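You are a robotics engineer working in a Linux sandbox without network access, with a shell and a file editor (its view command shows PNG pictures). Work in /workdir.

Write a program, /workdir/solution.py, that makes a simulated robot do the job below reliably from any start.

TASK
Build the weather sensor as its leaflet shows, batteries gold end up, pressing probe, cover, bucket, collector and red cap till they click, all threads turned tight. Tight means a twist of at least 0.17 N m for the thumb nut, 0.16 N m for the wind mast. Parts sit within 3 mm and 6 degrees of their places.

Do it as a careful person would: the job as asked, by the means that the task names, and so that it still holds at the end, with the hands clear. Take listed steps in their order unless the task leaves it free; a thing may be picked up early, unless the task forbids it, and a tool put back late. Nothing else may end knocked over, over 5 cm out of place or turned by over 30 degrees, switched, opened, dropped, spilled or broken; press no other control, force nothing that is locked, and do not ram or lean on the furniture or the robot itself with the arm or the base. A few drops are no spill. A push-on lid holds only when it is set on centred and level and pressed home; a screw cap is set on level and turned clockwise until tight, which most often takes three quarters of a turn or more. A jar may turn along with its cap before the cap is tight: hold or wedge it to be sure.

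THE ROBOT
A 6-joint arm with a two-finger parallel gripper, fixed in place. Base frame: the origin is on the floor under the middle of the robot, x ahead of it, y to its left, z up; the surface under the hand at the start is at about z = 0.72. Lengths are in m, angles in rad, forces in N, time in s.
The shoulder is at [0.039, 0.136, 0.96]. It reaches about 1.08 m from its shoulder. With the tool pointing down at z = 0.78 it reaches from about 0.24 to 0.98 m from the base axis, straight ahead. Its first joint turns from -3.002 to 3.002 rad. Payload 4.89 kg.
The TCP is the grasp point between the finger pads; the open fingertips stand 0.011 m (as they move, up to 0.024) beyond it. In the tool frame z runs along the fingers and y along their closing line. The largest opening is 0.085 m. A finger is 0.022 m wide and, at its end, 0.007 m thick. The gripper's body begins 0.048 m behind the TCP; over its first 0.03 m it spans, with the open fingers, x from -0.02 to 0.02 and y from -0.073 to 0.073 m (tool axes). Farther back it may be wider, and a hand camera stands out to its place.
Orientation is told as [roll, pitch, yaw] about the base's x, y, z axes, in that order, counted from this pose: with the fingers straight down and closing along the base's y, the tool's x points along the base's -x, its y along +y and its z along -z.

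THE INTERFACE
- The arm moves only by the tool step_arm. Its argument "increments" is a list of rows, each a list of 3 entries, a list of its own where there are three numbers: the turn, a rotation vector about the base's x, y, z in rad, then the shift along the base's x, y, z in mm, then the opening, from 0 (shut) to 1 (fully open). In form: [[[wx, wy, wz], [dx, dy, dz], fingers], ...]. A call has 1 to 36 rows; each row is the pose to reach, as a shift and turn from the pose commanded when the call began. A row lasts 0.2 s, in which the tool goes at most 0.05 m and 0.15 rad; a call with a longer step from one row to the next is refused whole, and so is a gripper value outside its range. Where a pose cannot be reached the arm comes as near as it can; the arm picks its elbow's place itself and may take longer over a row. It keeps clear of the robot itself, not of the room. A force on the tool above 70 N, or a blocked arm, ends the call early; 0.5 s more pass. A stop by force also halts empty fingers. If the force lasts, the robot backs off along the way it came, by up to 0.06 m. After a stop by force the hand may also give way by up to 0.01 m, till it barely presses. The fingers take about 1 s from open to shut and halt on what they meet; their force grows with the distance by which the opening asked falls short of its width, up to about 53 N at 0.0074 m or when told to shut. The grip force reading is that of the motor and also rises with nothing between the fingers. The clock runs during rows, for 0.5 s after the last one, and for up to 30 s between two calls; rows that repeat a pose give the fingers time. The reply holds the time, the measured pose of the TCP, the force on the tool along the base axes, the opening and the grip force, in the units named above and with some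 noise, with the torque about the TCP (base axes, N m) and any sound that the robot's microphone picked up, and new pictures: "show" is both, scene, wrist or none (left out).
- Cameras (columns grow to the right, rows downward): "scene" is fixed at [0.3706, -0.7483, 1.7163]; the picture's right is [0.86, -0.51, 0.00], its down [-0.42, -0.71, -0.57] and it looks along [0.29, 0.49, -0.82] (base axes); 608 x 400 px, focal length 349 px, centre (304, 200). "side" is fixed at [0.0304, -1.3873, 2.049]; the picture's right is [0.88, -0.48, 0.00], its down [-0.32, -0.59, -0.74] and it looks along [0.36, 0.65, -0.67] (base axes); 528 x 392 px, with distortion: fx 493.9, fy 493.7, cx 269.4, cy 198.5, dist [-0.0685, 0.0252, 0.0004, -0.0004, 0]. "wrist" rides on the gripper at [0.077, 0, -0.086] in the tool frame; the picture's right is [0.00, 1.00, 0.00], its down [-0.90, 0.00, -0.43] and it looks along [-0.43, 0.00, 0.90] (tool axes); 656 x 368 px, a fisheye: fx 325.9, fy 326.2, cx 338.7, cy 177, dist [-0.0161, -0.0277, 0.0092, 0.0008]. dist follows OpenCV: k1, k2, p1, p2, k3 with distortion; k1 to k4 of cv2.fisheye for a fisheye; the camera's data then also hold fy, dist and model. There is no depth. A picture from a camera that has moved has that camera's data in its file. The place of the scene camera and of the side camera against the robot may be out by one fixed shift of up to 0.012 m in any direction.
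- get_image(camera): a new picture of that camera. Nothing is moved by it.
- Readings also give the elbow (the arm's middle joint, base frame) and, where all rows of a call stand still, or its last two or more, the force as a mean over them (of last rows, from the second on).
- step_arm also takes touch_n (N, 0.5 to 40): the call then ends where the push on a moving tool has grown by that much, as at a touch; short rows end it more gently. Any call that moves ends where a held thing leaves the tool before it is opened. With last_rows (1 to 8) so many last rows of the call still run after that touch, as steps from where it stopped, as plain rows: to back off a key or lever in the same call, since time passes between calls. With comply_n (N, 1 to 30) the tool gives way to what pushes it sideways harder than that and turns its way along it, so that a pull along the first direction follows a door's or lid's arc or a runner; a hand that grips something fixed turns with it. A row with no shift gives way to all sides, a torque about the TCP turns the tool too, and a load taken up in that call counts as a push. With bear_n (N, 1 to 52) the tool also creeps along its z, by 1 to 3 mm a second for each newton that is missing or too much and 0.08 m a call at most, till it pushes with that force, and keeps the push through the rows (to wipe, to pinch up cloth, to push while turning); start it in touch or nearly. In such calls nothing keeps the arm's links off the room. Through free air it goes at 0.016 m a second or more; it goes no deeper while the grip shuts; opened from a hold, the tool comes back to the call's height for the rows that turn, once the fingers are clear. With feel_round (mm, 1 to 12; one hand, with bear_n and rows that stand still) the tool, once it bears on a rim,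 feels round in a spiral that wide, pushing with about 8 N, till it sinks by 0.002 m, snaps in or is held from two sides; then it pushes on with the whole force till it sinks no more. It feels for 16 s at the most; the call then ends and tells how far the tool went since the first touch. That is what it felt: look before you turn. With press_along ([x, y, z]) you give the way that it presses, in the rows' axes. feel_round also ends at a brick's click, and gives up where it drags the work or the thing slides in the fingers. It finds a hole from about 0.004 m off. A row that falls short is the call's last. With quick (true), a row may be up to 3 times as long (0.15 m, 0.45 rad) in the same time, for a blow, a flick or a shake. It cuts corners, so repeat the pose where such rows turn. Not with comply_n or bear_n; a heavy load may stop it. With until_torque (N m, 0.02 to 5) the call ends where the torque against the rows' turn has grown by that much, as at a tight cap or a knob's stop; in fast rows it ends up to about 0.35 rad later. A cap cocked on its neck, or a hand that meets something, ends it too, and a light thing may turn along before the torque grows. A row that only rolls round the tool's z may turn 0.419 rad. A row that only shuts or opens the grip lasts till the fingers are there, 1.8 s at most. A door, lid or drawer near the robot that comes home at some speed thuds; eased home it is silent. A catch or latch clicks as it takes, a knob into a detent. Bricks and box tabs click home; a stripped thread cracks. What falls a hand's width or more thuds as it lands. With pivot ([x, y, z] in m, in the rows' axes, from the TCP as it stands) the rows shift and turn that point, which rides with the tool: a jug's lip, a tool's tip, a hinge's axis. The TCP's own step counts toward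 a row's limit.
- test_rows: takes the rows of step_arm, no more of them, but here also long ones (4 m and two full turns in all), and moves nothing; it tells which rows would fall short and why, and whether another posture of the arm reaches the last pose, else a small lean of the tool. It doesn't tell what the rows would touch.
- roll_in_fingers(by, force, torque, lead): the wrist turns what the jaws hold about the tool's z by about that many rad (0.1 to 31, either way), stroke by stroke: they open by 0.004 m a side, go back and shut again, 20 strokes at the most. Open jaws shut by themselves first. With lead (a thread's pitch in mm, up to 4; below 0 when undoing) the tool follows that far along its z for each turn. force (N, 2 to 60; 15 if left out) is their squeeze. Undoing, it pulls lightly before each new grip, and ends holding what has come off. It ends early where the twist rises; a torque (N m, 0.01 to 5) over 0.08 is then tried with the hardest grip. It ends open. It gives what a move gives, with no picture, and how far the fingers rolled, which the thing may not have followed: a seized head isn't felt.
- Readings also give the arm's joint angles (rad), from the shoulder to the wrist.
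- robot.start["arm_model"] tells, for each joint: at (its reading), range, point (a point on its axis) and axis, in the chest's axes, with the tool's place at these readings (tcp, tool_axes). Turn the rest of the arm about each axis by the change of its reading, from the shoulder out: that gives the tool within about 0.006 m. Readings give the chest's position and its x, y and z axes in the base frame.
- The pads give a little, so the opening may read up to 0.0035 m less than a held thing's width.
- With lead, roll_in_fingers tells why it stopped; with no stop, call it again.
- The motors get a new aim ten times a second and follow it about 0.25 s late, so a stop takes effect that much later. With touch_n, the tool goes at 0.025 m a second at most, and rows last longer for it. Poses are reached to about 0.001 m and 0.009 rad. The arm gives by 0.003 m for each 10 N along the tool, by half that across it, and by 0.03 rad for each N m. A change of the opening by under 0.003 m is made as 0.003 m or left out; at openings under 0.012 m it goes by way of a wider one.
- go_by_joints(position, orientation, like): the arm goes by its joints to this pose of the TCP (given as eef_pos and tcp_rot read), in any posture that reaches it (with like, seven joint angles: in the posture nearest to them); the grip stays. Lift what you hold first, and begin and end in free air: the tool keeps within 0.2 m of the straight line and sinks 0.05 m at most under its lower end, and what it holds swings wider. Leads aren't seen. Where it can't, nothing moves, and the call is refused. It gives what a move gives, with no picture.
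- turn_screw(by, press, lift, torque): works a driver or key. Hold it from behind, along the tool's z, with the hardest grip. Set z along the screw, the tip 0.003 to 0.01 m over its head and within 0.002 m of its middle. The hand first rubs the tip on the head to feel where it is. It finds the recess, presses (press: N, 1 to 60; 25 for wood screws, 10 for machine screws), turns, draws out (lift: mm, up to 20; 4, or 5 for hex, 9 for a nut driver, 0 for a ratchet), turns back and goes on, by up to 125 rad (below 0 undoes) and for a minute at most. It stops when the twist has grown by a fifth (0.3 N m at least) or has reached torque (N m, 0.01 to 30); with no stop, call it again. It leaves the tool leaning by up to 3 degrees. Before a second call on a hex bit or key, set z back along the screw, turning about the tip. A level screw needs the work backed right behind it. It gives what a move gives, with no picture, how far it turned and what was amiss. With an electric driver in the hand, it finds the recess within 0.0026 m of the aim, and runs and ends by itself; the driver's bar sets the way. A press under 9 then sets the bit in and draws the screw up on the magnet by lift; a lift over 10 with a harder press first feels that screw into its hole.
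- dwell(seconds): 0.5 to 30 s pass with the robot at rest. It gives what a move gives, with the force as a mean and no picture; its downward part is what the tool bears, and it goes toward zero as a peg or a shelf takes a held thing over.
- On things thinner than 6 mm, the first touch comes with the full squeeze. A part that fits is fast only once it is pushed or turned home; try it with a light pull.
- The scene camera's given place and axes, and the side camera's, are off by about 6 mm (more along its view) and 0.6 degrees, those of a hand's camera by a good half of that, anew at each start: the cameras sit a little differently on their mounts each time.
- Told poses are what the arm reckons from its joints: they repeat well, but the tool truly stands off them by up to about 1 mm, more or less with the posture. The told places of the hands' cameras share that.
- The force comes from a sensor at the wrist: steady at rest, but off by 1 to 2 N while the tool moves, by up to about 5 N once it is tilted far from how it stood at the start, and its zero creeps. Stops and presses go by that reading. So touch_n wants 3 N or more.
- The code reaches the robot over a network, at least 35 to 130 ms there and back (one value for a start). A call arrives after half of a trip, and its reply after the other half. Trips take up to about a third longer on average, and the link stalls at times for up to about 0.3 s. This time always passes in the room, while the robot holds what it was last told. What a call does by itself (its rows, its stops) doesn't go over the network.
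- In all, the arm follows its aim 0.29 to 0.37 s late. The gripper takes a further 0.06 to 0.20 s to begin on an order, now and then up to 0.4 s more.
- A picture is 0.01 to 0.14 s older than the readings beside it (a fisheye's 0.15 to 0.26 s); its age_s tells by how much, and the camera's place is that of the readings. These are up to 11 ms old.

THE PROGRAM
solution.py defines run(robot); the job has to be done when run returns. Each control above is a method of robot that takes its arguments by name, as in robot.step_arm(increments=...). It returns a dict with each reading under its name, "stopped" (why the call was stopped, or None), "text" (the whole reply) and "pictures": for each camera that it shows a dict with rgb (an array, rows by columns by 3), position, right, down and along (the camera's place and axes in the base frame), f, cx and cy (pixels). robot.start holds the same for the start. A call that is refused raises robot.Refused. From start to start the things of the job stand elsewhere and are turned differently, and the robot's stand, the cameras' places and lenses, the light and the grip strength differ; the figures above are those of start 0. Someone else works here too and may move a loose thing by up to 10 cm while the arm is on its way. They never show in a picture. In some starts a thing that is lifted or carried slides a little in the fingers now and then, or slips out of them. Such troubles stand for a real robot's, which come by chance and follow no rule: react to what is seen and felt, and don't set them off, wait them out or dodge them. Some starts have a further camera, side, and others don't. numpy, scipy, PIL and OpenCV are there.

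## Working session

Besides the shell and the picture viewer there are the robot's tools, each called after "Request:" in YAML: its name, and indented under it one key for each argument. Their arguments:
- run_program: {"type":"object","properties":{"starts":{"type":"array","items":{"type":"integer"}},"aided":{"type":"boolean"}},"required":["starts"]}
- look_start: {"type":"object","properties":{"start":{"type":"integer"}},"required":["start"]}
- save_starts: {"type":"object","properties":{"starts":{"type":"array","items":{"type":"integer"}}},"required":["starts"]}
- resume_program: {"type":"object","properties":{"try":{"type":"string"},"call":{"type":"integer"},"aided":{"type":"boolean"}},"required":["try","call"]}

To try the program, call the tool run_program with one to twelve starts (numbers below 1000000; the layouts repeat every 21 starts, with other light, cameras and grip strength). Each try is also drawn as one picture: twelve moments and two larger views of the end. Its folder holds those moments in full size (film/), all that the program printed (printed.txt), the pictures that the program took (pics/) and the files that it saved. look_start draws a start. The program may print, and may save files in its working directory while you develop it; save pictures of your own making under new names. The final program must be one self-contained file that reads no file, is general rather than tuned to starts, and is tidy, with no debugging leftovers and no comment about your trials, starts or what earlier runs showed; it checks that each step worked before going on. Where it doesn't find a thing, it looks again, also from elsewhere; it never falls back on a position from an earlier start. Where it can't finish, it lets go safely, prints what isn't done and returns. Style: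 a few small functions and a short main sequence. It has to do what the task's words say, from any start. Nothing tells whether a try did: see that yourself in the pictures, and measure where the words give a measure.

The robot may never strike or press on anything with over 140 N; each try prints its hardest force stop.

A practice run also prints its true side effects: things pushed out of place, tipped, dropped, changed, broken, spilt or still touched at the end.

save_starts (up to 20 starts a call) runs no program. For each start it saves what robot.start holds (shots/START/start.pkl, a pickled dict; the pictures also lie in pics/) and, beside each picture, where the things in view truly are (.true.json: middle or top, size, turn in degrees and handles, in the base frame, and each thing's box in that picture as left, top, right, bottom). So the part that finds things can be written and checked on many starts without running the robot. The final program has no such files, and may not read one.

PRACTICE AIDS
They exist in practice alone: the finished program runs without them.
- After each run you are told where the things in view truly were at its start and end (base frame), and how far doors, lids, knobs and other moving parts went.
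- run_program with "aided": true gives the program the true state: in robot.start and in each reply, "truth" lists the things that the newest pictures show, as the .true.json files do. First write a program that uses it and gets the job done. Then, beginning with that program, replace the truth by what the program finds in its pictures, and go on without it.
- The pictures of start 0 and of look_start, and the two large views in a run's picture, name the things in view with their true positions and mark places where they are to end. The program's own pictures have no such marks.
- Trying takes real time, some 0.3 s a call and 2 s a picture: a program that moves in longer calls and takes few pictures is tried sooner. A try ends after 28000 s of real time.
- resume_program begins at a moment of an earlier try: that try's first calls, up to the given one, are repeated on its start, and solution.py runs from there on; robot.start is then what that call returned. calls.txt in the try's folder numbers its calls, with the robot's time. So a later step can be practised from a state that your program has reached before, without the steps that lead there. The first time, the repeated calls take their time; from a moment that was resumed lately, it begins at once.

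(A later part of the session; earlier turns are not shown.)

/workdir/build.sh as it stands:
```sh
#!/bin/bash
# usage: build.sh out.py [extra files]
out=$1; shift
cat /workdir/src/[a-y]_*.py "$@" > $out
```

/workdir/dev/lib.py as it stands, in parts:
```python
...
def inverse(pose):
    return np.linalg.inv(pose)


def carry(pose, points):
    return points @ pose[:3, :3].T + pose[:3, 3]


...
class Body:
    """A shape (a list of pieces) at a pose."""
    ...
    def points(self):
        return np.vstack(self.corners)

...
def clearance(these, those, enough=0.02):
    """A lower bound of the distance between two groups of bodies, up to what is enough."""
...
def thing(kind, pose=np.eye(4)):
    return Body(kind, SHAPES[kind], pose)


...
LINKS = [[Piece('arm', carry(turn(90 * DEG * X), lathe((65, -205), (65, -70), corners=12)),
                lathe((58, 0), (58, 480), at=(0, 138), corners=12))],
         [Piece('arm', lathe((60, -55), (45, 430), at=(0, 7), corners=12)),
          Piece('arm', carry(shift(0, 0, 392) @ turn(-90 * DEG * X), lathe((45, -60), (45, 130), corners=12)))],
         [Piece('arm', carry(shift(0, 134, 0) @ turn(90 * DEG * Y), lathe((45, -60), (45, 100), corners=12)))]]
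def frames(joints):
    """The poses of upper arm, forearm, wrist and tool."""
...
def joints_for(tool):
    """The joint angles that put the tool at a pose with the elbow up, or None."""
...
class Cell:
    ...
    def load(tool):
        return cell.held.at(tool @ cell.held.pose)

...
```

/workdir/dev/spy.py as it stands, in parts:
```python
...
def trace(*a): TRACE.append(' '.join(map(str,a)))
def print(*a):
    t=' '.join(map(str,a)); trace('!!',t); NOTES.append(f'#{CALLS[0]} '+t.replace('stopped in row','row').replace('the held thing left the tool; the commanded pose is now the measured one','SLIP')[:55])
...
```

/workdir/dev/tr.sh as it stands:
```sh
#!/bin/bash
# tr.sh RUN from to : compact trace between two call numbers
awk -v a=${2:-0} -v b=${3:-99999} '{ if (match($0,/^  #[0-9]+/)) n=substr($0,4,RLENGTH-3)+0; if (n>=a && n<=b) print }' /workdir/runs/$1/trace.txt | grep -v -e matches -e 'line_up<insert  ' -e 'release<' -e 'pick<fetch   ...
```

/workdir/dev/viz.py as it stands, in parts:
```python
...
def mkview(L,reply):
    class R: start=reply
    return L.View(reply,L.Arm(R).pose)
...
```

```bash
cd /workdir; grep -n '!!\|^==' runs/019_start13/trace.txt | tail -14; dev/tr.sh 019_start13 455 520 | head -80
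```

```text
327:== 12 cover at call 324 real 1261s cpu 90s rss 408
386:== 13 bucket at call 374 real 1371s cpu 108s rss 408
411:== 14 collector at call 395 real 1402s cpu 109s rss 408
440:== 15 guard at call 420 real 1446s cpu 110s rss 408
461:== 16 mast at call 437 real 1472s cpu 111s rss 408
495:!! mast: the fingers cannot get at the mast
541:== 16 mast at call 507 real 1669s cpu 190s rss 408
564:!! mast: the fingers cannot get at the mast
606:== 16 mast at call 553 real 1829s cpu 265s rss 408
629:!! mast: the fingers cannot get at the mast
673:== 16 mast at call 601 real 1950s cpu 302s rss 408
696:!! mast: the fingers cannot get at the mast
699:!! Not done: mast, vane, rotor, cap
700:== end  at call 616 real 1998s cpu 307s rss 408
  #455 set_down<relocate  t=1275 (853.4,224.1,37.4) F=[0.0, -1.0, -0.3] w=21.6 g=43
  #456 set_down<relocate {'touch_n': 3} t=1277 (853.7,224.1,29.2) F=[-0.1, -1.8, 1.1] w=21.6 g=43 TOUCH
  verify mast 1.07 [820. 220. 732.] [-0.99 -0.13 -0.03] pic 130
  verify mast 1.08 [820. 220. 732.] [-0.99 -0.13 -0.03] pic 130
  verify mast 0.54 [872. 226. 732.] [ 0.99  0.11 -0.03] pic 130
  verify mast 0.56 [875. 227. 732.] [ 0.99  0.11 -0.03] pic 130
  fit <genexpr> mast q=0.53 moved [-0.0, -0.0, 0.0, 0.0, 0.0, -0.0] pic 130
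  fit <genexpr> mast q=0.89 moved [0.3, -0.1, -0.8, 0.1, -0.4, 0.1] pic 130
 pick mast r=0.791 up=-0 lean=40 open=42 hold=22
  fit approach mast q=0.80 moved [-0.0, -0.2, 0.0, -0.0, -0.0, 0.2] pic 131
  #470 seize<pick {'touch_n': 6} t=1312 (844.1,221.5,34.0) F=[0.8, -3.4, -1.8] w=42.1 g=0 the forearm leant on something, up to 54 N hardest press of base, trunk or arm so far: 54 N
!! mast: the fingers cannot get at the mast
  #471 let_go<complete  t=1314 (812.1,218.3,64.6) F=[1.9, -3.4, -2.6] w=42.1 g=0 the forearm leant on something, up to 55 N hardest press of base, trunk or arm so far: 55 N
  #472 travel<tour  t=1319 (96.0,428.9,372.1) F=[-0.2, -0.8, 0.9] w=85.3 g=0 hardest press of base, trunk or arm so far: 55 N
  #473 look<tour  t=1320 (96.3,429.1,372.0) F=[-0.3, -0.6, 0.8] w=85.3 g=0 hardest press of base, trunk or arm so far: 55 N
  #474 travel<tour  t=1322 (254.1,384.0,379.6) F=[-1.0, -1.3, 1.5] w=85.3 g=0 hardest press of base, trunk or arm so far: 55 N
  #475 look<tour  t=1323 (253.9,384.1,379.6) F=[-1.1, -1.3, 1.4] w=85.3 g=0 hardest press of base, trunk or arm so far: 55 N
  #476 travel<tour  t=1324 (383.9,283.7,379.7) F=[-1.0, -0.2, 1.6] w=85.3 g=0 hardest press of base, trunk or arm so far: 55 N
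  #477 look<tour  t=1326 (383.8,284.0,379.6) F=[-0.8, -0.5, 1.7] w=85.3 g=0 hardest press of base, trunk or arm so far: 55 N
  #478 travel<tour  t=1327 (466.1,141.9,379.7) F=[-0.6, 0.1, 2.4] w=85.3 g=0 hardest press of base, trunk or arm so far: 55 N
  #479 look<tour  t=1328 (466.1,142.0,379.7) F=[-0.5, 0.0, 2.5] w=85.3 g=0 hardest press of base, trunk or arm so far: 55 N
  #480 travel<tour  t=1330 (489.2,-20.8,379.7) F=[-0.2, 0.0, 1.4] w=85.3 g=0 hardest press of base, trunk or arm so far: 55 N
  #481 look<tour  t=1331 (489.2,-20.5,379.6) F=[-0.2, -0.2, 1.5] w=85.3 g=0 hardest press of base, trunk or arm so far: 55 N
  #482 travel<tour  t=1333 (449.9,-180.1,379.7) F=[0.2, 0.6, 1.0] w=85.3 g=0 hardest press of base, trunk or arm so far: 55 N
  #483 look<tour  t=1334 (450.0,-179.9,379.7) F=[0.1, 0.6, 0.7] w=85.3 g=0 hardest press of base, trunk or arm so far: 55 N
  #484 travel<tour  t=1336 (353.9,-313.0,379.6) F=[1.0, 0.0, 0.6] w=85.3 g=0 hardest press of base, trunk or arm so far: 55 N
  #485 look<tour  t=1337 (354.1,-312.8,379.6) F=[1.0, -0.1, 0.4] w=85.3 g=0 hardest press of base, trunk or arm so far: 55 N
  #486 travel<tour  t=1338 (215.3,-400.0,379.6) F=[1.2, -0.8, 0.2] w=85.3 g=0 hardest press of base, trunk or arm so far: 55 N
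  #487 look<tour  t=1340 (215.3,-400.0,379.6) F=[0.8, -0.8, 0.2] w=85.3 g=0 hardest press of base, trunk or arm so far: 55 N
  #488 travel<tour  t=1342 (160.0,-692.1,379.8) F=[0.2, -1.1, 0.9] w=85.3 g=0 hardest press of base, trunk or arm so far: 55 N
  #489 look<tour  t=1343 (160.1,-692.1,379.8) F=[0.4, -1.2, 1.0] w=85.3 g=0 hardest press of base, trunk or arm so far: 55 N
  #490 travel<tour  t=1345 (390.9,-616.5,379.9) F=[-0.2, -2.0, 0.5] w=85.3 g=0 hardest press of base, trunk or arm so far: 55 N
  #491 look<tour  t=1346 (390.7,-616.6,379.9) F=[-0.3, -1.8, 0.7] w=85.3 g=0 hardest press of base, trunk or arm so far: 55 N
  #492 travel<tour  t=1348 (581.8,-465.6,379.6) F=[-0.2, -1.7, 0.3] w=85.3 g=0 hardest press of base, trunk or arm so far: 55 N
  #493 look<tour  t=1349 (581.6,-465.9,379.6) F=[-0.3, -1.7, 0.3] w=85.3 g=0 hardest press of base, trunk or arm so far: 55 N
  #494 travel<tour  t=1352 (710.1,-259.1,379.8) F=[0.3, -1.6, 0.6] w=85.3 g=0 hardest press of base, trunk or arm so far: 55 N
  #495 look<tour  t=1352 (710.0,-259.3,379.8) F=[0.0, -1.7, 0.6] w=85.3 g=0 hardest press of base, trunk or arm so far: 55 N
  #496 travel<tour  t=1355 (760.3,-21.0,379.9) F=[-0.5, -1.2, 0.4] w=85.3 g=0 hardest press of base, trunk or arm so far: 55 N
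  #497 look<tour  t=1356 (760.3,-21.4,379.9) F=[-0.4, -1.5, 0.6] w=85.3 g=0 hardest press of base, trunk or arm so far: 55 N
  #498 travel<tour  t=1358 (725.0,219.1,379.7) F=[0.1, -1.3, 0.7] w=85.3 g=0 hardest press of base, trunk or arm so far: 55 N
  #499 look<tour  t=1359 (725.0,219.1,379.7) F=[0.0, -1.5, 0.7] w=85.3 g=0 hardest press of base, trunk or arm so far: 55 N
  #500 travel<tour  t=1361 (610.4,433.8,379.6) F=[0.0, -1.7, 0.5] w=85.3 g=0 hardest press of base, trunk or arm so far: 55 N
  #501 look<tour  t=1362 (610.6,433.4,379.6) F=[0.1, -1.7, 0.9] w=85.3 g=0 hardest press of base, trunk or arm so far: 55 N
  #502 travel<tour  t=1364 (428.8,595.4,379.8) F=[0.8, -1.6, 0.7] w=85.3 g=0 hardest press of base, trunk or arm so far: 55 N
  #503 look<tour  t=1365 (429.1,595.1,379.8) F=[0.6, -1.5, 0.9] w=85.3 g=0 hardest press of base, trunk or arm so far: 55 N
  #504 travel<tour  t=1368 (203.2,686.6,379.7) F=[0.0, -1.2, 1.2] w=85.3 g=0 hardest press of base, trunk or arm so far: 55 N
  #505 look<tour  t=1368 (203.5,686.5,379.7) F=[-0.1, -1.2, 0.9] w=85.3 g=0 hardest press of base, trunk or arm so far: 55 N
  #506 travel<tour  t=1371 (-39.7,693.4,380.3) F=[0.5, -1.3, 0.7] w=85.3 g=0 hardest press of base, trunk or arm so far: 55 N
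  #507 look<tour  t=1372 (-39.4,693.5,380.1) F=[0.4, -1.1, 0.7] w=85.3 g=0 hardest press of base, trunk or arm so far: 55 N
== 16 mast at call 507 real 1669s cpu 190s rss 408
  #508 travel<tour  t=1407 (648.0,531.9,260.7) F=[-0.2, -1.1, 0.7] w=85.3 g=0 hardest press of base, trunk or arm so far: 55 N
  #509 travel<tour  t=1410 (845.3,239.0,194.5) F=[-0.9, -0.7, 0.9] w=85.3 g=0 hardest press of base, trunk or arm so far: 55 N
  #510 look<tour  t=1411 (845.2,239.4,194.6) F=[-0.8, -0.8, 0.9] w=85.3 g=0 hardest press of base, trunk or arm so far: 55 N
  #511 travel<tour  t=1414 (807.9,311.7,173.1) F=[-1.4, -2.7, 1.2] w=85.3 g=0 hardest press of base, trunk or arm so far: 55 N
  #512 look<tour  t=1415 (808.0,311.6,172.9) F=[-1.2, -2.8, 1.1] w=85.3 g=0 hardest press of base, trunk or arm so far: 55 N
  #513 travel<tour  t=1418 (728.2,207.8,172.4) F=[1.4, -2.5, -1.7] w=85.3 g=0 hardest press of base, trunk or arm so far: 55 N
  #514 look<tour  t=1420 (728.2,207.8,172.5) F=[1.3, -2.3, -1.7] w=85.3 g=0 hardest press of base, trunk or arm so far: 55 N
  #515 travel<tour  t=1423 (831.9,128.1,172.6) F=[1.5, 0.7, -1.1] w=85.3 g=0 hardest press of base, trunk or arm so far: 55 N
  #516 look<tour  t=1424 (831.8,128.3,172.6) F=[1.5, 0.8, -1.0] w=85.3 g=0 hardest press of base, trunk or arm so far: 55 N
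  verify mast 1.05 [820. 220. 732.] [-0.99 -0.13 -0.03] pic 153
  verify mast 1.05 [820. 220. 732.] [-0.99 -0.13 -0.03] pic 153
  verify mast 0.51 [869. 226. 732.] [ 0.99  0.11 -0.03] pic 153
  verify mast 0.51 [869. 226. 732.] [ 0.99  0.11 -0.03] pic 153
  fit <genexpr> mast q=0.53 moved [0.0, 0.0, 0.0, -0.0, -0.0, 0.0] pic 153
  fit <genexpr> mast q=0.87 moved [0.1, -0.2, -0.7, 0.1, -0.5, 0.2] pic 153
 pick mast r=0.791 up=-0 lean=40 open=42 hold=22
  #517 travel<approach  t=1433 (774.2,214.6,112.5) F=[2.2, -3.4, -1.9] w=41.8 g=0 hardest press of base, trunk or arm so far: 55 N
  #518 look<approach  t=1434 (774.2,214.6,112.6) F=[2.4, -3.4, -1.7] w=41.8 g=0 hardest press of base, trunk or arm so far: 55 N
  fit approach mast q=0.84 moved [-0.2, 0.0, 0.0, -0.0, -0.0, 0.3] pic 154
  #520 seize<pick {'touch_n': 6} t=1438 (845.1,222.7,34.4) F=[1.3, -3.8, -2.0] w=41.8 g=0 the forearm leant on something, up to 59 N hardest press of base, trunk or arm so far: 59 N
!! mast: the fingers cannot get at the mast
```

```bash
cd /workdir; ls runs/019_start13 runs/019_start13/film; cat runs/019_start13/printed.txt | tail -5; ls runs/*.png runs/019* 2>/dev/null | head -30
```

```text
runs/019_start13:
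calls.txt
film
film.png
log.pkl
pics
printed.txt
solution.py
trace.txt
views.pkl

runs/019_start13/film:
00_0s.png
01_36s.png
02_83s.png
03_160s.png
04_228s.png
05_314s.png
06_438s.png
07_700s.png
08_1051s.png
09_1229s.png
10_1438s.png
11_1684s.png
built 16/20; #470 mast: the fingers cannot get at the mast; #520 mast: the fingers cannot get at the mast; #566 mast: the fingers cannot get at the mast; #614 mast: the fingers cannot get at the mast; #616 Not done: mast, vane, rotor, cap
runs/019_start1:
calls.txt
film
film.png
log.pkl
pics
printed.txt
solution.py
trace.txt
views.pkl

runs/019_start10:
calls.txt
film
film.png
log.pkl
pics
printed.txt
solution.py
trace.txt
views.pkl

runs/019_start12:
calls.txt
film
film.png
log.pkl
pics
printed.txt
solution.py
```

View /workdir/runs/019_start13/film/10_1438s.png

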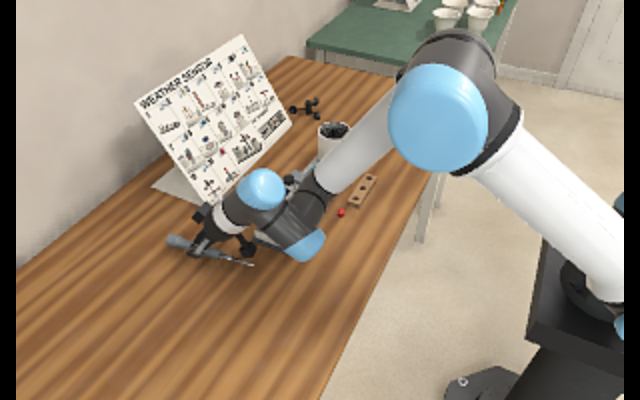

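```bash
cd /workdir; grep -l "leant" runs/*/trace.txt; grep -h "leant" runs/*/trace.txt | cut -c1-220 | head -20; sed -n '465,472p' runs/019_start13/calls.txt | cut -c1-300; cat dev/viz.py | head -40
```

```text
runs/019_start12/trace.txt
runs/019_start13/trace.txt
runs/019_start15/trace.txt
runs/019_start16/trace.txt
  #284 seize<pick {'touch_n': 6} t=642 (828.7,-4.4,23.0) F=[0.4, -0.3, 0.1] Tz=0.01 w=76.4 g=0 the forearm leant on something, up to 5 N
  #285 seize<pick  t=644 (828.9,-4.7,23.3) F=[-0.9, -0.5, 5.8] Tz=0.05 w=56.2 g=46 the forearm leant on something, up to 6 N
  #421 seize<pick {'touch_n': 6} t=1056 (1058.1,-154.9,31.3) F=[0.2, 0.6, 0.3] Tz=0.0 w=45.2 g=0 the forearm leant on something, up to 13 N
  #422 seize<pick  t=1057 (1058.7,-155.3,33.6) F=[0.2, 0.9, 0.3] Tz=-0.04 w=23.0 g=46 the forearm leant on something, up to 22 N
  #423 look<seize  t=1058 (1058.7,-155.3,33.6) F=[0.7, 0.5, 0.2] Tz=-0.01 w=23.0 g=47 the forearm leant on something, up to 20 N
  #424 pick<relocate  t=1059 (1046.8,-156.8,47.2) F=[0.6, 0.6, 0.1] Tz=0.0 w=23.0 g=47 the forearm leant on something, up to 21 N
  #470 seize<pick {'touch_n': 6} t=1312 (844.1,221.5,34.0) F=[0.8, -3.4, -1.8] Tz=0.33 w=42.1 g=0 the forearm leant on something, up to 54 N hardest press of base, trunk or arm so far: 54 N
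  #471 let_go<complete  t=1314 (812.1,218.3,64.6) F=[1.9, -3.4, -2.6] Tz=0.32 w=42.1 g=0 the forearm leant on something, up to 55 N hardest press of base, trunk or arm so far: 55 N
  #520 seize<pick {'touch_n': 6} t=1438 (845.1,222.7,34.4) F=[1.3, -3.8, -2.0] Tz=0.37 w=41.8 g=0 the forearm leant on something, up to 59 N hardest press of base, trunk or arm so far: 59 N
  #521 let_go<complete  t=1439 (813.5,219.2,65.0) F=[1.3, -3.6, -1.9] Tz=0.35 w=41.8 g=0 the forearm leant on something, up to 60 N hardest press of base, trunk or arm so far: 60 N
  #566 seize<pick {'touch_n': 6} t=1557 (844.8,222.1,34.2) F=[0.9, -3.4, -1.8] Tz=0.34 w=42.5 g=0 the forearm leant on something, up to 56 N hardest press of base, trunk or arm so far: 60 N
  #567 let_go<complete  t=1558 (812.1,218.6,64.6) F=[1.6, -3.2, -2.7] Tz=0.31 w=42.5 g=0 the forearm leant on something, up to 57 N hardest press of base, trunk or arm so far: 60 N
  #614 seize<pick {'touch_n': 6} t=1678 (845.4,222.5,34.5) F=[0.9, -3.0, -1.8] Tz=0.28 w=42.5 g=0 the forearm leant on something, up to 60 N hardest press of base, trunk or arm so far: 60 N
  #615 let_go<complete  t=1679 (813.5,219.0,64.9) F=[1.8, -3.3, -2.4] Tz=0.33 w=42.5 g=0 the forearm leant on something, up to 61 N hardest press of base, trunk or arm so far: 61 N
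  #261 seize<pick {'touch_n': 6} t=719 (925.7,-461.5,32.2) F=[-1.1, -0.4, -0.9] Tz=0.07 w=45.1 g=0 the forearm leant on something, up to 19 N
  #262 let_go<complete  t=720 (918.5,-438.3,70.6) F=[-0.9, -0.9, -1.0] Tz=0.04 w=45.1 g=0 the forearm leant on something, up to 19 N
  #211 drag<fetch {'touch_n': 4} t=446 (984.7,-241.8,55.9) F=[0.4, -0.1, -1.2] Tz=0.03 w=0.0 g=39 the forearm leant on something, up to 75 N hardest press of base, trunk or arm so far: 75 N stops so far: 1 stopped in row
  #212 drag<fetch {'bear_n': 9, 'press_along': [0, 0, -1]} t=449 (947.1,-232.2,37.1) F=[4.5, -0.5, 10.7] Tz=0.04 w=0.0 g=38 the forearm leant on something, up to 57 N hardest press of base, trunk or arm so far: 75 N stop
  #313 seize<pick {'touch_n': 6} t=790 (1036.0,-146.6,30.6) F=[-1.1, 0.4, 0.3] Tz=-0.04 w=45.1 g=0 the forearm leant on something, up to 11 N hardest press of base, trunk or arm so far: 75 N stops so far: 1
  #314 seize<pick  t=792 (1036.2,-146.6,30.5) F=[-1.8, -0.8, 5.3] Tz=-0.11 w=24.8 g=48 the forearm leant on something, up to 13 N hardest press of base, trunk or arm so far: 75 N stops so far: 1
465 1298.5 s step_arm
466 1299.5 s step_arm
467 1308.1 s step_arm
468 1309.1 s step_arm
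469 1310.3 s step_arm
470 1312.3 s step_arm
471 1313.7 s step_arm
472 1318.9 s step_arm
import numpy as np, cv2
def overlay(L,view,bodies,others=(),at=None,w=328,h=230,s=2,flip=True):
    im=(255*(view.picture['rgb']/255.)**.8).astype(np.uint8)
    c=np.int32(view.pixels(bodies[0].middle if at is None else np.array(at)))
    x0,y0=int(np.clip(c[0]-w//2,0,656-w)),int(np.clip(c[1]-h//2,0,368-h))
    im=cv2.resize(im[y0:y0+h,x0:x0+w],None,fx=s,fy=s,interpolation=cv2.INTER_CUBIC)
    for b in bodies:
        P,uv,n,st=L.outline(view,b,[o for o in [*bodies,*others] if o is not b])
        if not len(P): continue
        d=L.edge_offsets(view,uv,n,st,2)
        for p,dd in zip(uv,d): cv2.circle(im,tuple(np.int32((p-(x0,y0)+.5)*s*4-2)),3 if s<3 else 5,(0,255,0) if abs(dd)<1 else (255,0,255),-1,cv2.LINE_AA,2)
    return np.ascontiguousarray(im[::-1,::-1]) if flip else im
def handov(L,view,s=1):
    im=(255*(view.picture['rgb']/255.)**.6).astype(np.uint8)
    yy,xx=np.mgrid[:368,:656]; n,c=view.pieces_at(np.c_[xx.ravel(),yy.ravel()].astype(float),[])
    m=(n>=0).reshape(368,656).astype(np.uint8)
    im=np.ascontiguousarray(im); cv2.drawContours(im,cv2.findContours(m,cv2.RETR_LIST,cv2.CHAIN_APPROX_NONE)[0],-1,(0,255,0),1)
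    return np.ascontiguousarray(im[::-1,::-1])
def mkview(L,reply):
    class R: start=reply
    return L.View(reply,L.Arm(R).pose)
def show(L,pose): 
    return f"({pose[0,3]*1e3:.1f},{pose[1,3]*1e3:.1f},{pose[2,3]*1e3:.1f}) ypr {np.round(L.Rotation.from_matrix(pose[:3,:3]).as_euler('ZYX',degrees=True),2)}"
```

```bash
cd /workdir; ./build.sh dev/lib.py; cat > dev/arm1.py <<'E'
import sys,re; sys.path[:0]=['/workdir','/workdir/dev']
from showlog import *
for run,call in (('019_start12',284),('019_start12',422),('019_start13',470),('019_start15',261),('019_start16',211),('019_start16',313)):
    log=load(run)
    e=[e for e in log if e['call']<=call][-1]
    line=[l for l in open(f'runs/{run}/trace.txt') if l.startswith(f'  #{call} ')][0]
    p=np.array([float(x) for x in re.search(r' \((.*?)\)',line)[1].split(',')])*1e-3+[0,0,.72]
    v=viz.mkview(L,e['reply']); tool=v.tool.copy(); tool[:3,3]=p
    j=joints_for(tool); fr=frames(j)
    print(run,call,'joints',j.round(2),'wrist1 at',(fr[2][:3,3]-[0,0,.72]).round(3),'elbow',(fr[1][:3,3]-[0,0,.72]).round(3))
    for name,pieces,pose in zip(('upper','fore','wrist'),LINKS,fr):
        for k,pc in enumerate(pieces):
            b=Body('arm',[pc],pose)
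            near=sorted([(round(clearance([b],[thing(k2,P)],0.1)*1e3),k2) for k2,P in e['things']]+[(round((b.points[:,2].min()-.72)*1e3),'table')])[:3]
            if near[0][0]<80 and name!='upper': print('   ',name,k,near)
E
python dev/arm1.py
```

```text
019_start12 284 joints [-0.18  0.93  1.27  2.2   1.57  1.04] wrist1 at [ 0.706 -0.119  0.265] elbow [ 0.394 -0.062  0.495]
    fore 0 [(27, 'mast'), (100, 'battery'), (100, 'battery')]
    fore 1 [(25, 'mast'), (100, 'battery'), (100, 'battery')]
    wrist 0 [(73, 'mast'), (100, 'battery'), (100, 'battery')]
019_start12 422 joints [-0.36  1.44  0.38  2.25  1.28 -0.55] wrist1 at [ 0.811 -0.281  0.202] elbow [ 0.455 -0.148  0.296]
    fore 0 [(17, 'bracket'), (25, 'roof'), (42, 'plate')]
    fore 1 [(13, 'nut'), (15, 'bracket'), (28, 'roof')]
    wrist 0 [(21, 'nut'), (28, 'bracket'), (30, 'roof')]
019_start13 470 joints [ 0.11  0.97  1.57  3.24  1.55 -0.02] wrist1 at [0.628 0.06  0.156] elbow [0.409 0.037 0.48 ]
    fore 0 [(11, 'nut'), (16, 'roof'), (20, 'bracket')]
    fore 1 [(16, 'roof'), (22, 'nut'), (25, 'cover')]
    wrist 0 [(50, 'nut'), (58, 'roof'), (59, 'bracket')]
019_start15 261 joints [-0.54  1.43  0.39  2.22  1.93  0.7 ] wrist1 at [ 0.746 -0.412  0.203] elbow [ 0.421 -0.216  0.301]
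    fore 0 [(12, 'bracket'), (22, 'roof'), (31, 'nut')]
    fore 1 [(16, 'nut'), (18, 'bracket'), (31, 'roof')]
    wrist 0 [(36, 'nut'), (45, 'bracket'), (46, 'roof')]
019_start16 211 joints [-0.42  1.18  0.89  2.59  1.5  -0.14] wrist1 at [ 0.734 -0.298  0.215] elbow [ 0.419 -0.159  0.403]
    fore 0 [(16, 'bracket'), (58, 'plate'), (63, 'probe')]
    fore 1 [(32, 'bracket'), (72, 'plate'), (81, 'probe')]
    wrist 0 [(77, 'bracket'), (78, 'mast'), (97, 'plate')]
019_start16 313 joints [-0.38  1.37  0.5   2.22  1.17 -0.84] wrist1 at [ 0.793 -0.295  0.206] elbow [ 0.447 -0.156  0.324]
    fore 0 [(14, 'nut'), (20, 'bracket'), (23, 'roof')]
    fore 1 [(19, 'nut'), (21, 'bracket'), (34, 'roof')]
    wrist 0 [(53, 'mast'), (68, 'nut'), (77, 'roof')]
```

```bash
cd /workdir; cat > dev/arm1.py <<'E'
import sys,re; sys.path[:0]=['/workdir','/workdir/dev']
from showlog import *
for run,call in (('019_start12',284),('019_start12',422),('019_start13',470),('019_start15',261),('019_start16',211),('019_start16',313)):
    log=load(run)
    e=[e for e in log if e['call']<=call][-1]
    line=[l for l in open(f'runs/{run}/trace.txt') if l.startswith(f'  #{call} ')][0]
    p=np.array([float(x) for x in re.search(r' \((.*?)\)',line)[1].split(',')])*1e-3+[0,0,.72]
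    v=viz.mkview(L,e['reply']); tool=v.tool.copy(); tool[:3,3]=p
    j=joints_for(tool); fr=frames(j)
    print(run,call,'joints',j.round(2), 'check',(joints_for(v.tool)-np.delete(e['reply']['joint angles'],2)).round(3), (frames(joints_for(v.tool))[1][:3,3]-e['reply']['elbow']).round(3))
    res=[]
    for k2,P in e['things']:
        if k2=='stand': continue
        b=thing(k2,P)
        for pc,c in zip(b.pieces,b.corners):
            q=carry(inverse(fr[1]),c)*1e3
            d=np.hypot(np.hypot(q[:,0],q[:,2]-np.clip(q[:,2],0,392)),q[:,1]-np.clip(q[:,1],0,134*(q[:,2]>350)))
            res.append((round(d.min()),k2,q[d.argmin()].round()))
    for r in sorted(res,key=lambda r:r[0])[:4]: print('    ',r)
print(pickle.load(open('shots/0/start.pkl','rb'))['arm_model'])
E
python dev/arm1.py
```

```text
019_start12 284 joints [-0.18  0.93  1.27  2.2   1.57  1.04] check [-0.     0.001 -0.    -0.    -0.001 -0.   ] [-0.001 -0.007  0.   ]
     (69, 'mast', array([ 21.,  25., 457.]))
     (114, 'mast', array([ 65.,  25., 486.]))
     (138, 'mast', array([ 90.,  25., 497.]))
     (209, 'bracket', array([  23., -107.,  570.]))
019_start12 422 joints [-0.36  1.44  0.38  2.25  1.28 -0.55] check [-0.    -0.    -0.001 -0.001 -0.001  0.001] [-0.002 -0.007  0.   ]
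     (58, 'nut', array([ 52.,  93., 417.]))
     (59, 'bracket', array([ 57.,  31., 405.]))
     (60, 'nut', array([ 50.,  93., 426.]))
     (63, 'bracket', array([ 52.,  93., 427.]))
019_start13 470 joints [ 0.11  0.97  1.57  3.24  1.55 -0.02] check [ 0.001 -0.001 -0.001  0.    -0.001 -0.001] [ 0.    -0.007 -0.   ]
     (61, 'roof', array([-23.,  -2., 449.]))
     (67, 'nut', array([-47., -16., 438.]))
     (69, 'roof', array([-37.,  -0., 450.]))
     (71, 'plate', array([-15.,  -2., 461.]))
019_start15 261 joints [-0.54  1.43  0.39  2.22  1.93  0.7 ] check [-0.001 -0.     0.002  0.001 -0.001  0.   ] [-0.003 -0.007 -0.   ]
     (61, 'nut', array([ 54.,  74., 422.]))
     (62, 'bracket', array([ 59.,   9., 411.]))
     (64, 'nut', array([ 51.,  74., 431.]))
     (66, 'bracket', array([ 54.,  73., 431.]))
019_start16 211 joints [-0.42  1.18  0.89  2.59  1.5  -0.14] check [ 0.001 -0.    -0.     0.001 -0.001  0.001] [-0.003 -0.006 -0.   ]
     (77, 'bracket', array([ 55., -15., 444.]))
     (85, 'bracket', array([ 44.,  47., 465.]))
     (117, 'plate', array([ 94., -13., 461.]))
     (118, 'plate', array([ 93., -14., 463.]))
019_start16 313 joints [-0.38  1.37  0.5   2.22  1.17 -0.84] check [ 0.    -0.    -0.    -0.001  0.001  0.001] [-0.003 -0.006  0.   ]
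     (62, 'nut', array([ 59.,  11., 411.]))
     (62, 'nut', array([ 61.,  21., 407.]))
     (65, 'bracket', array([ 63.,  21., 408.]))
     (78, 'roof', array([ 73.,  27., 418.]))
{'at': [0.15097, 0.00087, 0.0, 1.73608, 1.73713, 1.5708, 0.15167], 'range': [[-2.96706, 2.96706], [-1.65806, 1.95477], [0.0, 0.0], [0.03491, 2.86234], [-1.15192, 4.76475], [-2.96706, 2.96706], [-3.05433, 3.05433]], 'point': [[0.06, 0.0, 0.0], [0.0392, 0.1364, 0.0], [0.0392, 0.1364, 0.0], [0.0593, 0.007, 0.425], [0.4415, 0.0651, 0.3602], [0.4224, 0.1907, 0.3602], [0.5213, 0.2057, 0.2602]], 'axis': [[0.0, 0.0, 1.0], [-0.1504, 0.9886, 0.0], [0.0, 0.0, 0.0], [-0.1504, 0.9886, 0.0], [0.1504, -0.9886, 0.0], [-0.9886, -0.1504, -0.0003], [0.0003, 0.0, -1.0]], 'slides': [False, False, False, False, False, False, False], 'tcp': [0.5213, 0.2057, 0.1182], 'tool_axes': [[-1.0, 0.0006, -0.0003], [0.0006, 1.0, 0.0], [0.0003, 0.0, -1.0]]}
```

```bash
cd /workdir; grep -n '!!\|^==' runs/019_start15/trace.txt | tail -14; CUT=260 dev/tr.sh 019_start15 250 385 | grep -v 'tour ' | head -90; grep 'matches battery' runs/019_start15/trace.txt | cut -c1-300
```

```text
254:!! nut: the fingers cannot get at the nut
271:== 8 nut at call 299 real 997s cpu 118s rss 409
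315:== 9 battery at call 340 real 1307s cpu 124s rss 409
333:== 10 battery at call 354 real 1327s cpu 124s rss 409
352:== 11 battery at call 369 real 1348s cpu 125s rss 409
362:!! battery: stopped in row 1: the held thing left the tool; the commanded pose is now the measured one
380:== 11 battery at call 422 real 1482s cpu 175s rss 422
381:!! battery: no battery is to be seen
398:== 11 battery at call 468 real 1597s cpu 214s rss 436
399:!! battery: no battery is to be seen
416:== 11 battery at call 516 real 1748s cpu 274s rss 436
417:!! battery: no battery is to be seen
419:!! Not done: battery, cover, bucket, collector, guard, mast, vane, rotor, cap
420:== end  at call 518 real 1752s cpu 274s rss 436
  #250 line_up {'touch_n': 8} t=535 (806.8,-363.0,172.0) F=[-0.1, -0.6, -0.6] w=23.0 g=52
  #251 slide_home {'touch_n': 5} t=537 (807.0,-362.5,161.8) F=[0.2, -0.2, -0.5] w=23.0 g=52 TOUCH
   foot True [0.1, 0.4, 5.9, -0.0, -0.5, -0.3]
  #252 tighten<fasten {'by': 31, 'force': 15, 'torque': 0.25, 'lead': 1.0} t=604 (807.7,-362.8,159.2) F=[0.0, -0.3, -0.2] w=35.2 g=0 fingers rolled: 18.326 strokes: 7
  #253 tighten<fasten {'by': 31, 'force': 15, 'torque': 0.25, 'lead': 1.0} t=670 (807.1,-362.8,156.4) F=[0.1, -0.4, -0.3] w=35.2 g=0 fingers rolled: 15.708 strokes: 6
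  #254 tighten<fasten {'by': 31, 'force': 15, 'torque': 0.25, 'lead': 1.0} t=708 (807.4,-362.7,155.9) F=[0.3, -0.1, -0.5] w=35.2 g=0 fingers rolled: 4.136 strokes: 4 stopped: the twist at the wrist rose to the torque asked for
  fit confirm nut q=0.75 moved [0.1, 0.3, -0.7, -0.2, 0.6, 0.0] pic 81
== 8 nut at call 257 real 919s cpu 85s rss 409
 pick nut r=0.986 up=1 lean=30 open=45 hold=25
  fit approach nut q=0.71 moved [0.0, -0.7, 0.0, 0.0, 0.0, 0.0] pic 82
  #261 seize<pick {'touch_n': 6} t=719 (925.7,-461.5,32.2) F=[-1.1, -0.4, -0.9] w=45.1 g=0 the forearm leant on something, up to 19 N
!! nut: the fingers cannot get at the nut
  #262 let_go<complete  t=720 (918.5,-438.3,70.6) F=[-0.9, -0.9, -1.0] w=45.1 g=0 the forearm leant on something, up to 19 N
== 8 nut at call 299 real 997s cpu 118s rss 409
 pick nut r=0.986 up=1 lean=15 open=45 hold=25
  fit approach nut q=0.69 moved [0.6, -0.4, 0.0, 0.0, 0.0, 0.0] pic 101
  #304 seize<pick {'touch_n': 6} t=830 (923.3,-467.0,26.6) F=[0.8, -0.2, -1.3] w=45.1 g=0
  fit seize nut q=0.65 moved [-0.3, 0.6, 0.1, 0.0, -0.0, 0.0] pic 102
  #307 pick<relocate  t=834 (918.5,-464.0,48.4) F=[0.9, -0.7, -2.1] w=24.0 g=52
  set_down nut (680.0,-280.0,-0.2) [0.0, 0.0, 0.0]
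  low_route (22, [73, 107, 107, 117, 147, 141, 100, 56, 59, 43, 43])
  fit measure_held nut q=0.67 moved [-0.0, 0.0, 0.0, 0.0, 0.0, -0.0] pic 103
  fit measure_held nut q=0.77 moved [-0.1, -0.1, 0.4, 0.1, 1.2, -0.0] pic 103
  #310 set_down<relocate  t=841 (675.4,-277.0,34.6) F=[0.6, -0.4, -1.5] w=24.0 g=51
  #311 set_down<relocate {'touch_n': 3} t=843 (675.7,-277.2,26.9) F=[0.8, -0.9, -1.0] w=24.0 g=52 TOUCH
  verify nut 0.99 [ 680. -280.  727.] [0. 0. 1.] pic 107
  verify nut 0.98 [ 680. -280.  727.] [0. 0. 1.] pic 107
  verify nut 0.68 [ 680. -280.  727.] [-0. -0. -1.] pic 107
  verify nut 0.65 [ 680. -280.  727.] [-0. -0. -1.] pic 107
  fit <genexpr> nut q=0.60 moved [-0.0, 0.0, 0.0, 0.0, 0.0, -0.0] pic 107
  fit <genexpr> nut q=0.78 moved [0.1, 0.7, 0.6, 1.4, 0.8, 0.0] pic 107
 pick nut r=0.680 up=1 lean=0 open=45 hold=25
  fit approach nut q=0.70 moved [0.7, 0.3, 0.0, 0.0, 0.0, 0.0] pic 108
  #326 seize<pick {'touch_n': 6} t=877 (680.3,-279.7,27.1) F=[0.0, 0.0, -0.4] w=44.8 g=0
  fit seize nut q=0.60 moved [-0.2, -0.1, -0.0, 0.0, 0.0, -0.0] pic 109
  low_route (11, [44, 53, 91, 136, 177, 189])
  fit measure_held nut q=0.70 moved [0.1, -0.0, 0.0, 0.0, 0.0, 0.0] pic 110
  fit measure_held nut q=0.63 moved [0.0, -0.0, 0.3, 0.0, 0.7, 0.0] pic 110
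  fit insert bracket q=0.93 moved [0.2, -0.4, 0.0, 0.0, 0.0, 0.1] pic 110
  #332 line_up {'touch_n': 8} t=887 (755.0,-406.7,172.1) F=[0.0, 0.2, -0.2] w=24.0 g=52
  #334 slide_home {'touch_n': 5} t=889 (755.7,-407.0,161.4) F=[0.0, -0.4, 0.3] w=23.0 g=52 TOUCH
   foot True [0.0, 0.1, 5.3, 0.1, 0.1, -0.1]
  #335 tighten<fasten {'by': 31, 'force': 15, 'torque': 0.25, 'lead': 1.0} t=955 (755.9,-407.1,158.8) F=[0.4, 0.1, -0.4] w=35.2 g=0 fingers rolled: 18.5 strokes: 7
  #336 tighten<fasten {'by': 31, 'force': 15, 'torque': 0.25, 'lead': 1.0} t=1021 (756.4,-407.1,156.1) F=[0.0, 0.1, -0.4] w=35.2 g=0 fingers rolled: 15.708 strokes: 6
  #337 tighten<fasten {'by': 31, 'force': 15, 'torque': 0.25, 'lead': 1.0} t=1058 (756.3,-407.1,155.1) F=[-0.3, 0.4, -0.4] w=35.2 g=0 fingers rolled: 4.136 strokes: 4 stopped: the twist at the wrist rose to the torque asked for
  fit confirm nut q=0.62 moved [0.5, 0.0, -0.8, -0.2, 0.2, -0.0] pic 111
== 9 battery at call 340 real 1307s cpu 124s rss 409
 pick battery r=0.904 up=1 lean=0 open=34 hold=14
  fit approach battery q=0.69 moved [-0.0, -0.6, 0.0, 0.0, 0.0, 0.0] pic 112
  #344 seize<pick {'touch_n': 6} t=1068 (831.7,-471.2,57.2) F=[0.1, 0.1, -0.4] w=35.2 g=0
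  fit seize battery q=0.49 moved [-0.2, -0.0, 0.0, 0.0, 0.0, 0.0] pic 113
  low_route (11, [73, 107, 145, 149, 145, 143])
  fit measure_held battery q=0.55 moved [0.2, -0.0, 0.1, 0.0, 0.0, -0.0] pic 114
  fit measure_held battery q=0.63 moved [0.5, -0.3, 0.1, 0.1, 0.3, -0.0] pic 114
  fit insert bracket q=0.93 moved [0.1, 0.2, 0.0, 0.0, 0.0, 0.1] pic 114
  #350 line_up {'touch_n': 8} t=1078 (705.7,-450.3,126.4) F=[0.1, 0.4, -0.9] w=13.4 g=51
  #351 slide_home {'touch_n': 5} t=1081 (706.0,-450.6,98.1) F=[0.0, 0.1, 0.3] w=13.4 g=52 TOUCH
   foot True [0.3, -0.5, 0.7, -0.1, 0.0, -0.2]
  fit confirm battery q=0.77 moved [0.2, -0.6, 0.7, -0.2, -0.0, -0.0] pic 115
== 10 battery at call 354 real 1327s cpu 124s rss 409
 pick battery r=0.900 up=1 lean=0 open=34 hold=14
  fit approach battery q=0.67 moved [0.3, -0.1, 0.0, 0.0, 0.0, -0.0] pic 116
  #358 seize<pick {'touch_n': 6} t=1092 (740.1,-589.0,57.0) F=[0.3, 0.4, -0.5] w=34.6 g=0
  fit seize battery q=0.48 moved [-0.2, 0.1, -0.0, -0.0, -0.0, 0.0] pic 117
  low_route (11, [74, 73, 106, 144, 161, 143])
  fit measure_held battery q=0.48 moved [-0.0, 0.0, -0.0, -0.0, -0.0, -0.0] pic 118
  fit measure_held battery q=0.48 moved [-0.4, 0.1, -0.2, -0.0, -0.8, -0.0] pic 118
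  fit insert bracket q=0.88 moved [0.4, -0.0, 0.0, 0.0, 0.0, -0.1] pic 118
  #364 line_up {'touch_n': 8} t=1102 (690.6,-432.5,125.8) F=[0.3, 0.2, -0.3] w=13.4 g=52
  #366 slide_home {'touch_n': 5} t=1106 (691.3,-433.5,97.2) F=[0.2, 0.0, 0.2] w=13.4 g=52 TOUCH
   foot True [-0.0, 0.0, 0.2, 0.0, -0.2, 0.0]
  fit confirm battery q=0.68 moved [-0.4, 0.3, 0.9, 0.3, -0.2, 0.0] pic 119
== 11 battery at call 369 real 1348s cpu 125s rss 409
 pick battery r=0.629 up=1 lean=0 open=34 hold=14
  fit approach battery q=0.58 moved [0.4, -0.4, 0.0, 0.0, 0.0, 0.0] pic 120
  #373 seize<pick {'touch_n': 6} t=1116 (466.6,-480.9,57.5) F=[0.1, 0.1, -0.3] w=34.6 g=0
  fit seize battery q=0.52 moved [0.0, -0.1, 0.0, 0.0, -0.0, -0.0] pic 121
  low_route (27, [74, 73, 73, 81, 103, 129, 94, 73, 73, 73, 73, 95, 139, 143])
  #378 travel  t=1127 (726.6,-488.1,144.6) F=[-0.1, 0.2, -0.1] w=0.0 g=37 the held thing left the tool
!! battery: the held thing left the tool; the commanded pose is now the measured one
  #379 let_go<complete  t=1128 (726.7,-488.2,144.5) F=[-0.1, -0.1, -0.2] w=22.1 g=0
  #380 let_go<complete  t=1130 (726.6,-488.1,194.6) F=[-0.2, 0.0, -0.7] w=22.1 g=0
  on_seat battery -0.51 [-0.3, -0.5, 1.0, -0.2, -0.0, 0.0] pic 141
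== 11 battery at call 422 real 1482s cpu 175s rss 422
!! battery: no battery is to be seen
  matches battery [('', 0.79, 832, -471, 1), ('', 0.79, 466, -480, 1), ('', 0.76, 741, -590, 1)]
  matches battery [('', 0.79, 832, -471, 1), ('', 0.79, 466, -480, 1), ('', 0.76, 741, -590, 1)]
  matches battery [('', 0.76, 741, -590, 1), ('', 0.69, 466, -480, 1), ('', 0.66, 832, -471, 1)]
  matches battery [('', 0.76, 741, -590, 1), ('', 0.69, 466, -480, 1), ('', 0.66, 832, -471, 1)]
  matches battery [('', 0.07, 753, -531, 1), ('', -0.78, 898, -369, 1)]
  matches battery [('', 0.07, 753, -531, 1), ('', -0.78, 898, -369, 1)]
  matches battery [('', 0.03, 754, -532, 1), ('', -0.34, 737, -530, 1), ('', -0.76, 882, -374, 1)]
  matches battery [('', 0.03, 754, -532, 1), ('', -0.34, 737, -530, 1), ('', -0.76, 882, -374, 1)]
  matches battery [('', 0.01, 752, -530, 1), ('', -0.19, 760, -542, 1)]
  matches battery [('', 0.01, 752, -530, 1), ('', -0.19, 760, -542, 1)]
```

```bash
cd /workdir; grep -n '!!\|^==' runs/019_start12/trace.txt | tail -34; CUT=220 dev/tr.sh 019_start12 555 615 | grep -v 'tour \|hardest' | head -90
```

```text
22:== 0 probe at call 56 real 356s cpu 64s rss 407
91:== 1 plate at call 126 real 496s cpu 80s rss 407
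110:== 2 plate at call 141 real 517s cpu 80s rss 407
130:== 3 plate at call 157 real 544s cpu 81s rss 407
148:== 4 plate at call 171 real 568s cpu 82s rss 407
158:!! plate: stopped in row 14: the held thing left the tool; the commanded pose is now the measured one
184:== 4 plate at call 226 real 694s cpu 125s rss 425
255:== 5 plate at call 296 real 813s cpu 138s rss 425
316:== 6 roof at call 355 real 915s cpu 151s rss 425
363:== 7 nut at call 398 real 979s cpu 156s rss 425
386:== 8 nut at call 417 real 1227s cpu 157s rss 425
430:== 9 battery at call 456 real 1514s cpu 161s rss 425
451:== 10 battery at call 473 real 1543s cpu 161s rss 425
475:== 11 battery at call 493 real 1570s cpu 162s rss 425
518:== 12 cover at call 534 real 1646s cpu 168s rss 425
613:!! cover: the cover does not go on
635:== 12 cover at call 653 real 1966s cpu 216s rss 425
693:!! cover: the cover does not go on
715:== 12 cover at call 743 real 2185s cpu 254s rss 425
740:== 13 bucket at call 766 real 2236s cpu 255s rss 425
789:== 14 collector at call 815 real 2322s cpu 264s rss 425
814:== 15 guard at call 836 real 2357s cpu 265s rss 425
838:== 16 mast at call 856 real 2381s cpu 266s rss 425
853:!! mast: stopped in row 2: the held thing left the tool; the commanded pose is now the measured one
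871:== 16 mast at call 919 real 2508s cpu 307s rss 445
924:== 17 vane at call 972 real 2799s cpu 319s rss 445
948:== 18 rotor at call 992 real 2831s cpu 320s rss 445
972:== 19 cap at call 1012 real 2868s cpu 321s rss 445
996:== end  at call 1033 real 2920s cpu 322s rss 445
  #555 set_down<relocate {'touch_n': 3} t=1459 (345.1,-576.7,27.5) F=[1.2, -0.8, -0.2] w=73.7 g=45 TOUCH
  verify cover 1.2 [ 340. -580.  735.] [ 0. -0.  1.] pic 178
   hollow 0.5
  verify cover 1.2 [ 340. -580.  735.] [0. 0. 1.] pic 178
   hollow 0.5
  verify cover 0.83 [ 340. -580.  763.] [-0.  0. -1.] pic 178
   hollow 0.03
  verify cover 0.83 [ 340. -580.  763.] [ 0.  0. -1.] pic 178
   hollow 0.03
  fit <genexpr> cover q=0.56 moved [-0.0, -0.0, 0.0, 0.0, 0.0, 0.1] pic 178
  fit <genexpr> cover q=0.71 moved [0.2, 0.0, -0.5, -0.1, -0.0, 0.2] pic 178
 pick cover r=0.644 up=1 lean=0 open=85 hold=73.4
  fit approach cover q=0.68 moved [0.6, 0.2, 0.0, 0.0, 0.0, 0.0] pic 179
  #570 seize<pick {'touch_n': 6} t=1498 (340.2,-580.0,47.4) F=[1.0, -0.2, 0.6] w=85.0 g=0
  fit seize cover q=0.59 moved [-0.5, -0.1, -0.0, -0.0, 0.0, 0.2] pic 180
  low_route (36, [64, 64, 66, 101, 120, 79, 82, 104, 120, 110, 81, 64, 64, 64, 83, 119, 152, 152])
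  fit measure_held cover q=0.21 moved [-0.1, -0.0, -0.0, 0.0, -0.1, 0.0] pic 181
  fit measure_held cover q=0.33 moved [-0.2, -0.6, 1.5, 0.0, -0.4, -5.3] pic 181
  fit insert bracket q=0.62 moved [0.4, -0.5, 0.0, 0.0, 0.0, 0.1] pic 181
  #577 line_up {'touch_n': 8} t=1514 (771.3,-297.0,140.3) F=[0.8, 0.2, 0.2] w=73.7 g=46
  #584 slide_home {'touch_n': 5} t=1523 (771.2,-296.7,95.8) F=[0.8, -0.2, 0.6] w=73.7 g=46 TOUCH
  #585 slide_home {'bear_n': 8, 'feel_round': 3} t=1530 (769.8,-296.7,96.0) F=[1.8, 0.8, 0.7] w=73.7 g=46 went: [-0.0018, 0.0004, 0.0003] it sank and bears again, or is held from two sides
   foot False [-1.2, 0.3, 8.3, -0.1, -0.9, -0.4]
  #586 draw_out  t=1532 (769.3,-296.2,152.7) F=[-0.2, -0.1, -0.3] w=73.7 g=47
  low_route (1, [158])
  fit measure_held cover q=0.19 moved [-0.1, -0.0, 0.0, 0.0, -0.0, 0.1] pic 182
  fit measure_held cover q=0.27 moved [-0.4, -0.2, 0.8, 0.0, -0.3, -0.4] pic 182
  fit insert bracket q=0.63 moved [-0.2, -0.3, 0.0, 0.0, 0.0, -0.1] pic 182
  #589 line_up {'touch_n': 8} t=1535 (771.6,-297.4,140.6) F=[0.8, -0.1, 0.4] w=73.7 g=46
  #590 slide_home {'touch_n': 5} t=1538 (771.4,-296.9,95.7) F=[1.2, 0.5, 1.1] w=73.7 g=46 TOUCH
  #591 slide_home {'bear_n': 8, 'feel_round': 3} t=1545 (770.1,-296.7,95.9) F=[1.4, -0.1, 0.9] w=73.7 g=46 went: [-0.0012, 0.0004, 0.0002] it sank and bears again, or is held from two sides
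   foot False [-0.9, 0.7, 8.2, 0.0, -0.7, -0.8]
  #592 draw_out  t=1547 (769.7,-296.4,152.5) F=[0.9, 0.0, -0.8] w=73.7 g=47
  low_route (1, [158])
  fit measure_held cover q=0.24 moved [-0.1, -0.0, 0.0, 0.0, -0.0, 0.0] pic 183
  fit measure_held cover q=0.34 moved [-0.3, -0.2, 1.8, 0.1, -0.2, -0.2] pic 183
  fit insert bracket q=0.60 moved [0.4, 0.0, 0.0, 0.0, 0.0, 0.1] pic 183
  #595 line_up {'touch_n': 8} t=1550 (771.6,-296.9,140.6) F=[0.8, 0.0, 0.5] w=73.7 g=46
  #602 slide_home {'touch_n': 5} t=1558 (772.2,-297.6,120.5) F=[1.0, -0.1, 0.9] w=73.7 g=46 TOUCH
  #603 slide_home {'bear_n': 8, 'feel_round': 3} t=1565 (771.4,-295.9,95.6) F=[0.3, 0.4, 1.8] w=73.7 g=47 went: [-0.0009, 0.0018, -0.0246] it sank and bears again, or is held from two sides
  #604 slide_home {'touch_n': 5} t=1566 (771.4,-295.9,95.6) F=[0.6, 0.2, 1.3] w=73.7 g=46 TOUCH
  #605 slide_home {'bear_n': 8, 'feel_round': 3} t=1572 (770.1,-296.5,95.7) F=[1.8, 1.0, 0.8] w=73.7 g=46 went: [-0.0016, -0.0005, 0.0003] it sank and bears again, or is held from two sides
   foot False [-0.9, 0.4, 8.0, -0.4, -1.0, -0.6]
  #606 draw_out  t=1574 (769.7,-296.3,152.2) F=[1.0, 0.4, 0.0] w=73.7 g=46
  low_route (1, [158])
  fit measure_held cover q=0.29 moved [-0.2, -0.0, 0.0, 0.0, -0.1, 0.1] pic 184
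  fit measure_held cover q=0.33 moved [0.1, -0.5, 1.5, 0.0, -0.2, -5.3] pic 184
  fit insert bracket q=0.61 moved [-0.3, 0.1, 0.0, 0.0, 0.0, 0.1] pic 184
  #609 line_up {'touch_n': 8} t=1577 (771.5,-297.1,140.0) F=[0.3, 0.1, 0.3] w=73.7 g=47
  #610 slide_home {'touch_n': 5} t=1581 (771.3,-296.8,95.6) F=[0.5, 0.3, 0.5] w=73.7 g=46 TOUCH
  #611 slide_home {'bear_n': 8, 'feel_round': 3} t=1587 (770.4,-296.7,95.8) F=[1.9, -0.1, 0.7] w=73.7 g=47 went: [-0.0012, 0.0001, 0.0003] it sank and bears again, or is held from two sides
   foot False [-0.3, 0.5, 8.1, -0.0, -0.8, -1.0]
  #612 draw_out  t=1589 (769.5,-296.2,152.9) F=[0.6, -0.3, 0.1] w=73.7 g=46
!! cover: the cover does not go on
  set_down cover (340.4,-580.0,0.7) [125.4, 0.0, 0.0]
  low_route (36, [152, 152, 119, 83, 64, 64, 64, 80, 112, 120, 104, 81, 80, 120, 101, 67, 64, 64])
  fit measure_held cover q=0.23 moved [-0.0, -0.1, -0.0, 0.0, -0.0, 0.1] pic 185
  fit measure_held cover q=0.81 moved [1.1, -0.2, 7.0, 0.1, 1.8, -0.5] pic 185
```

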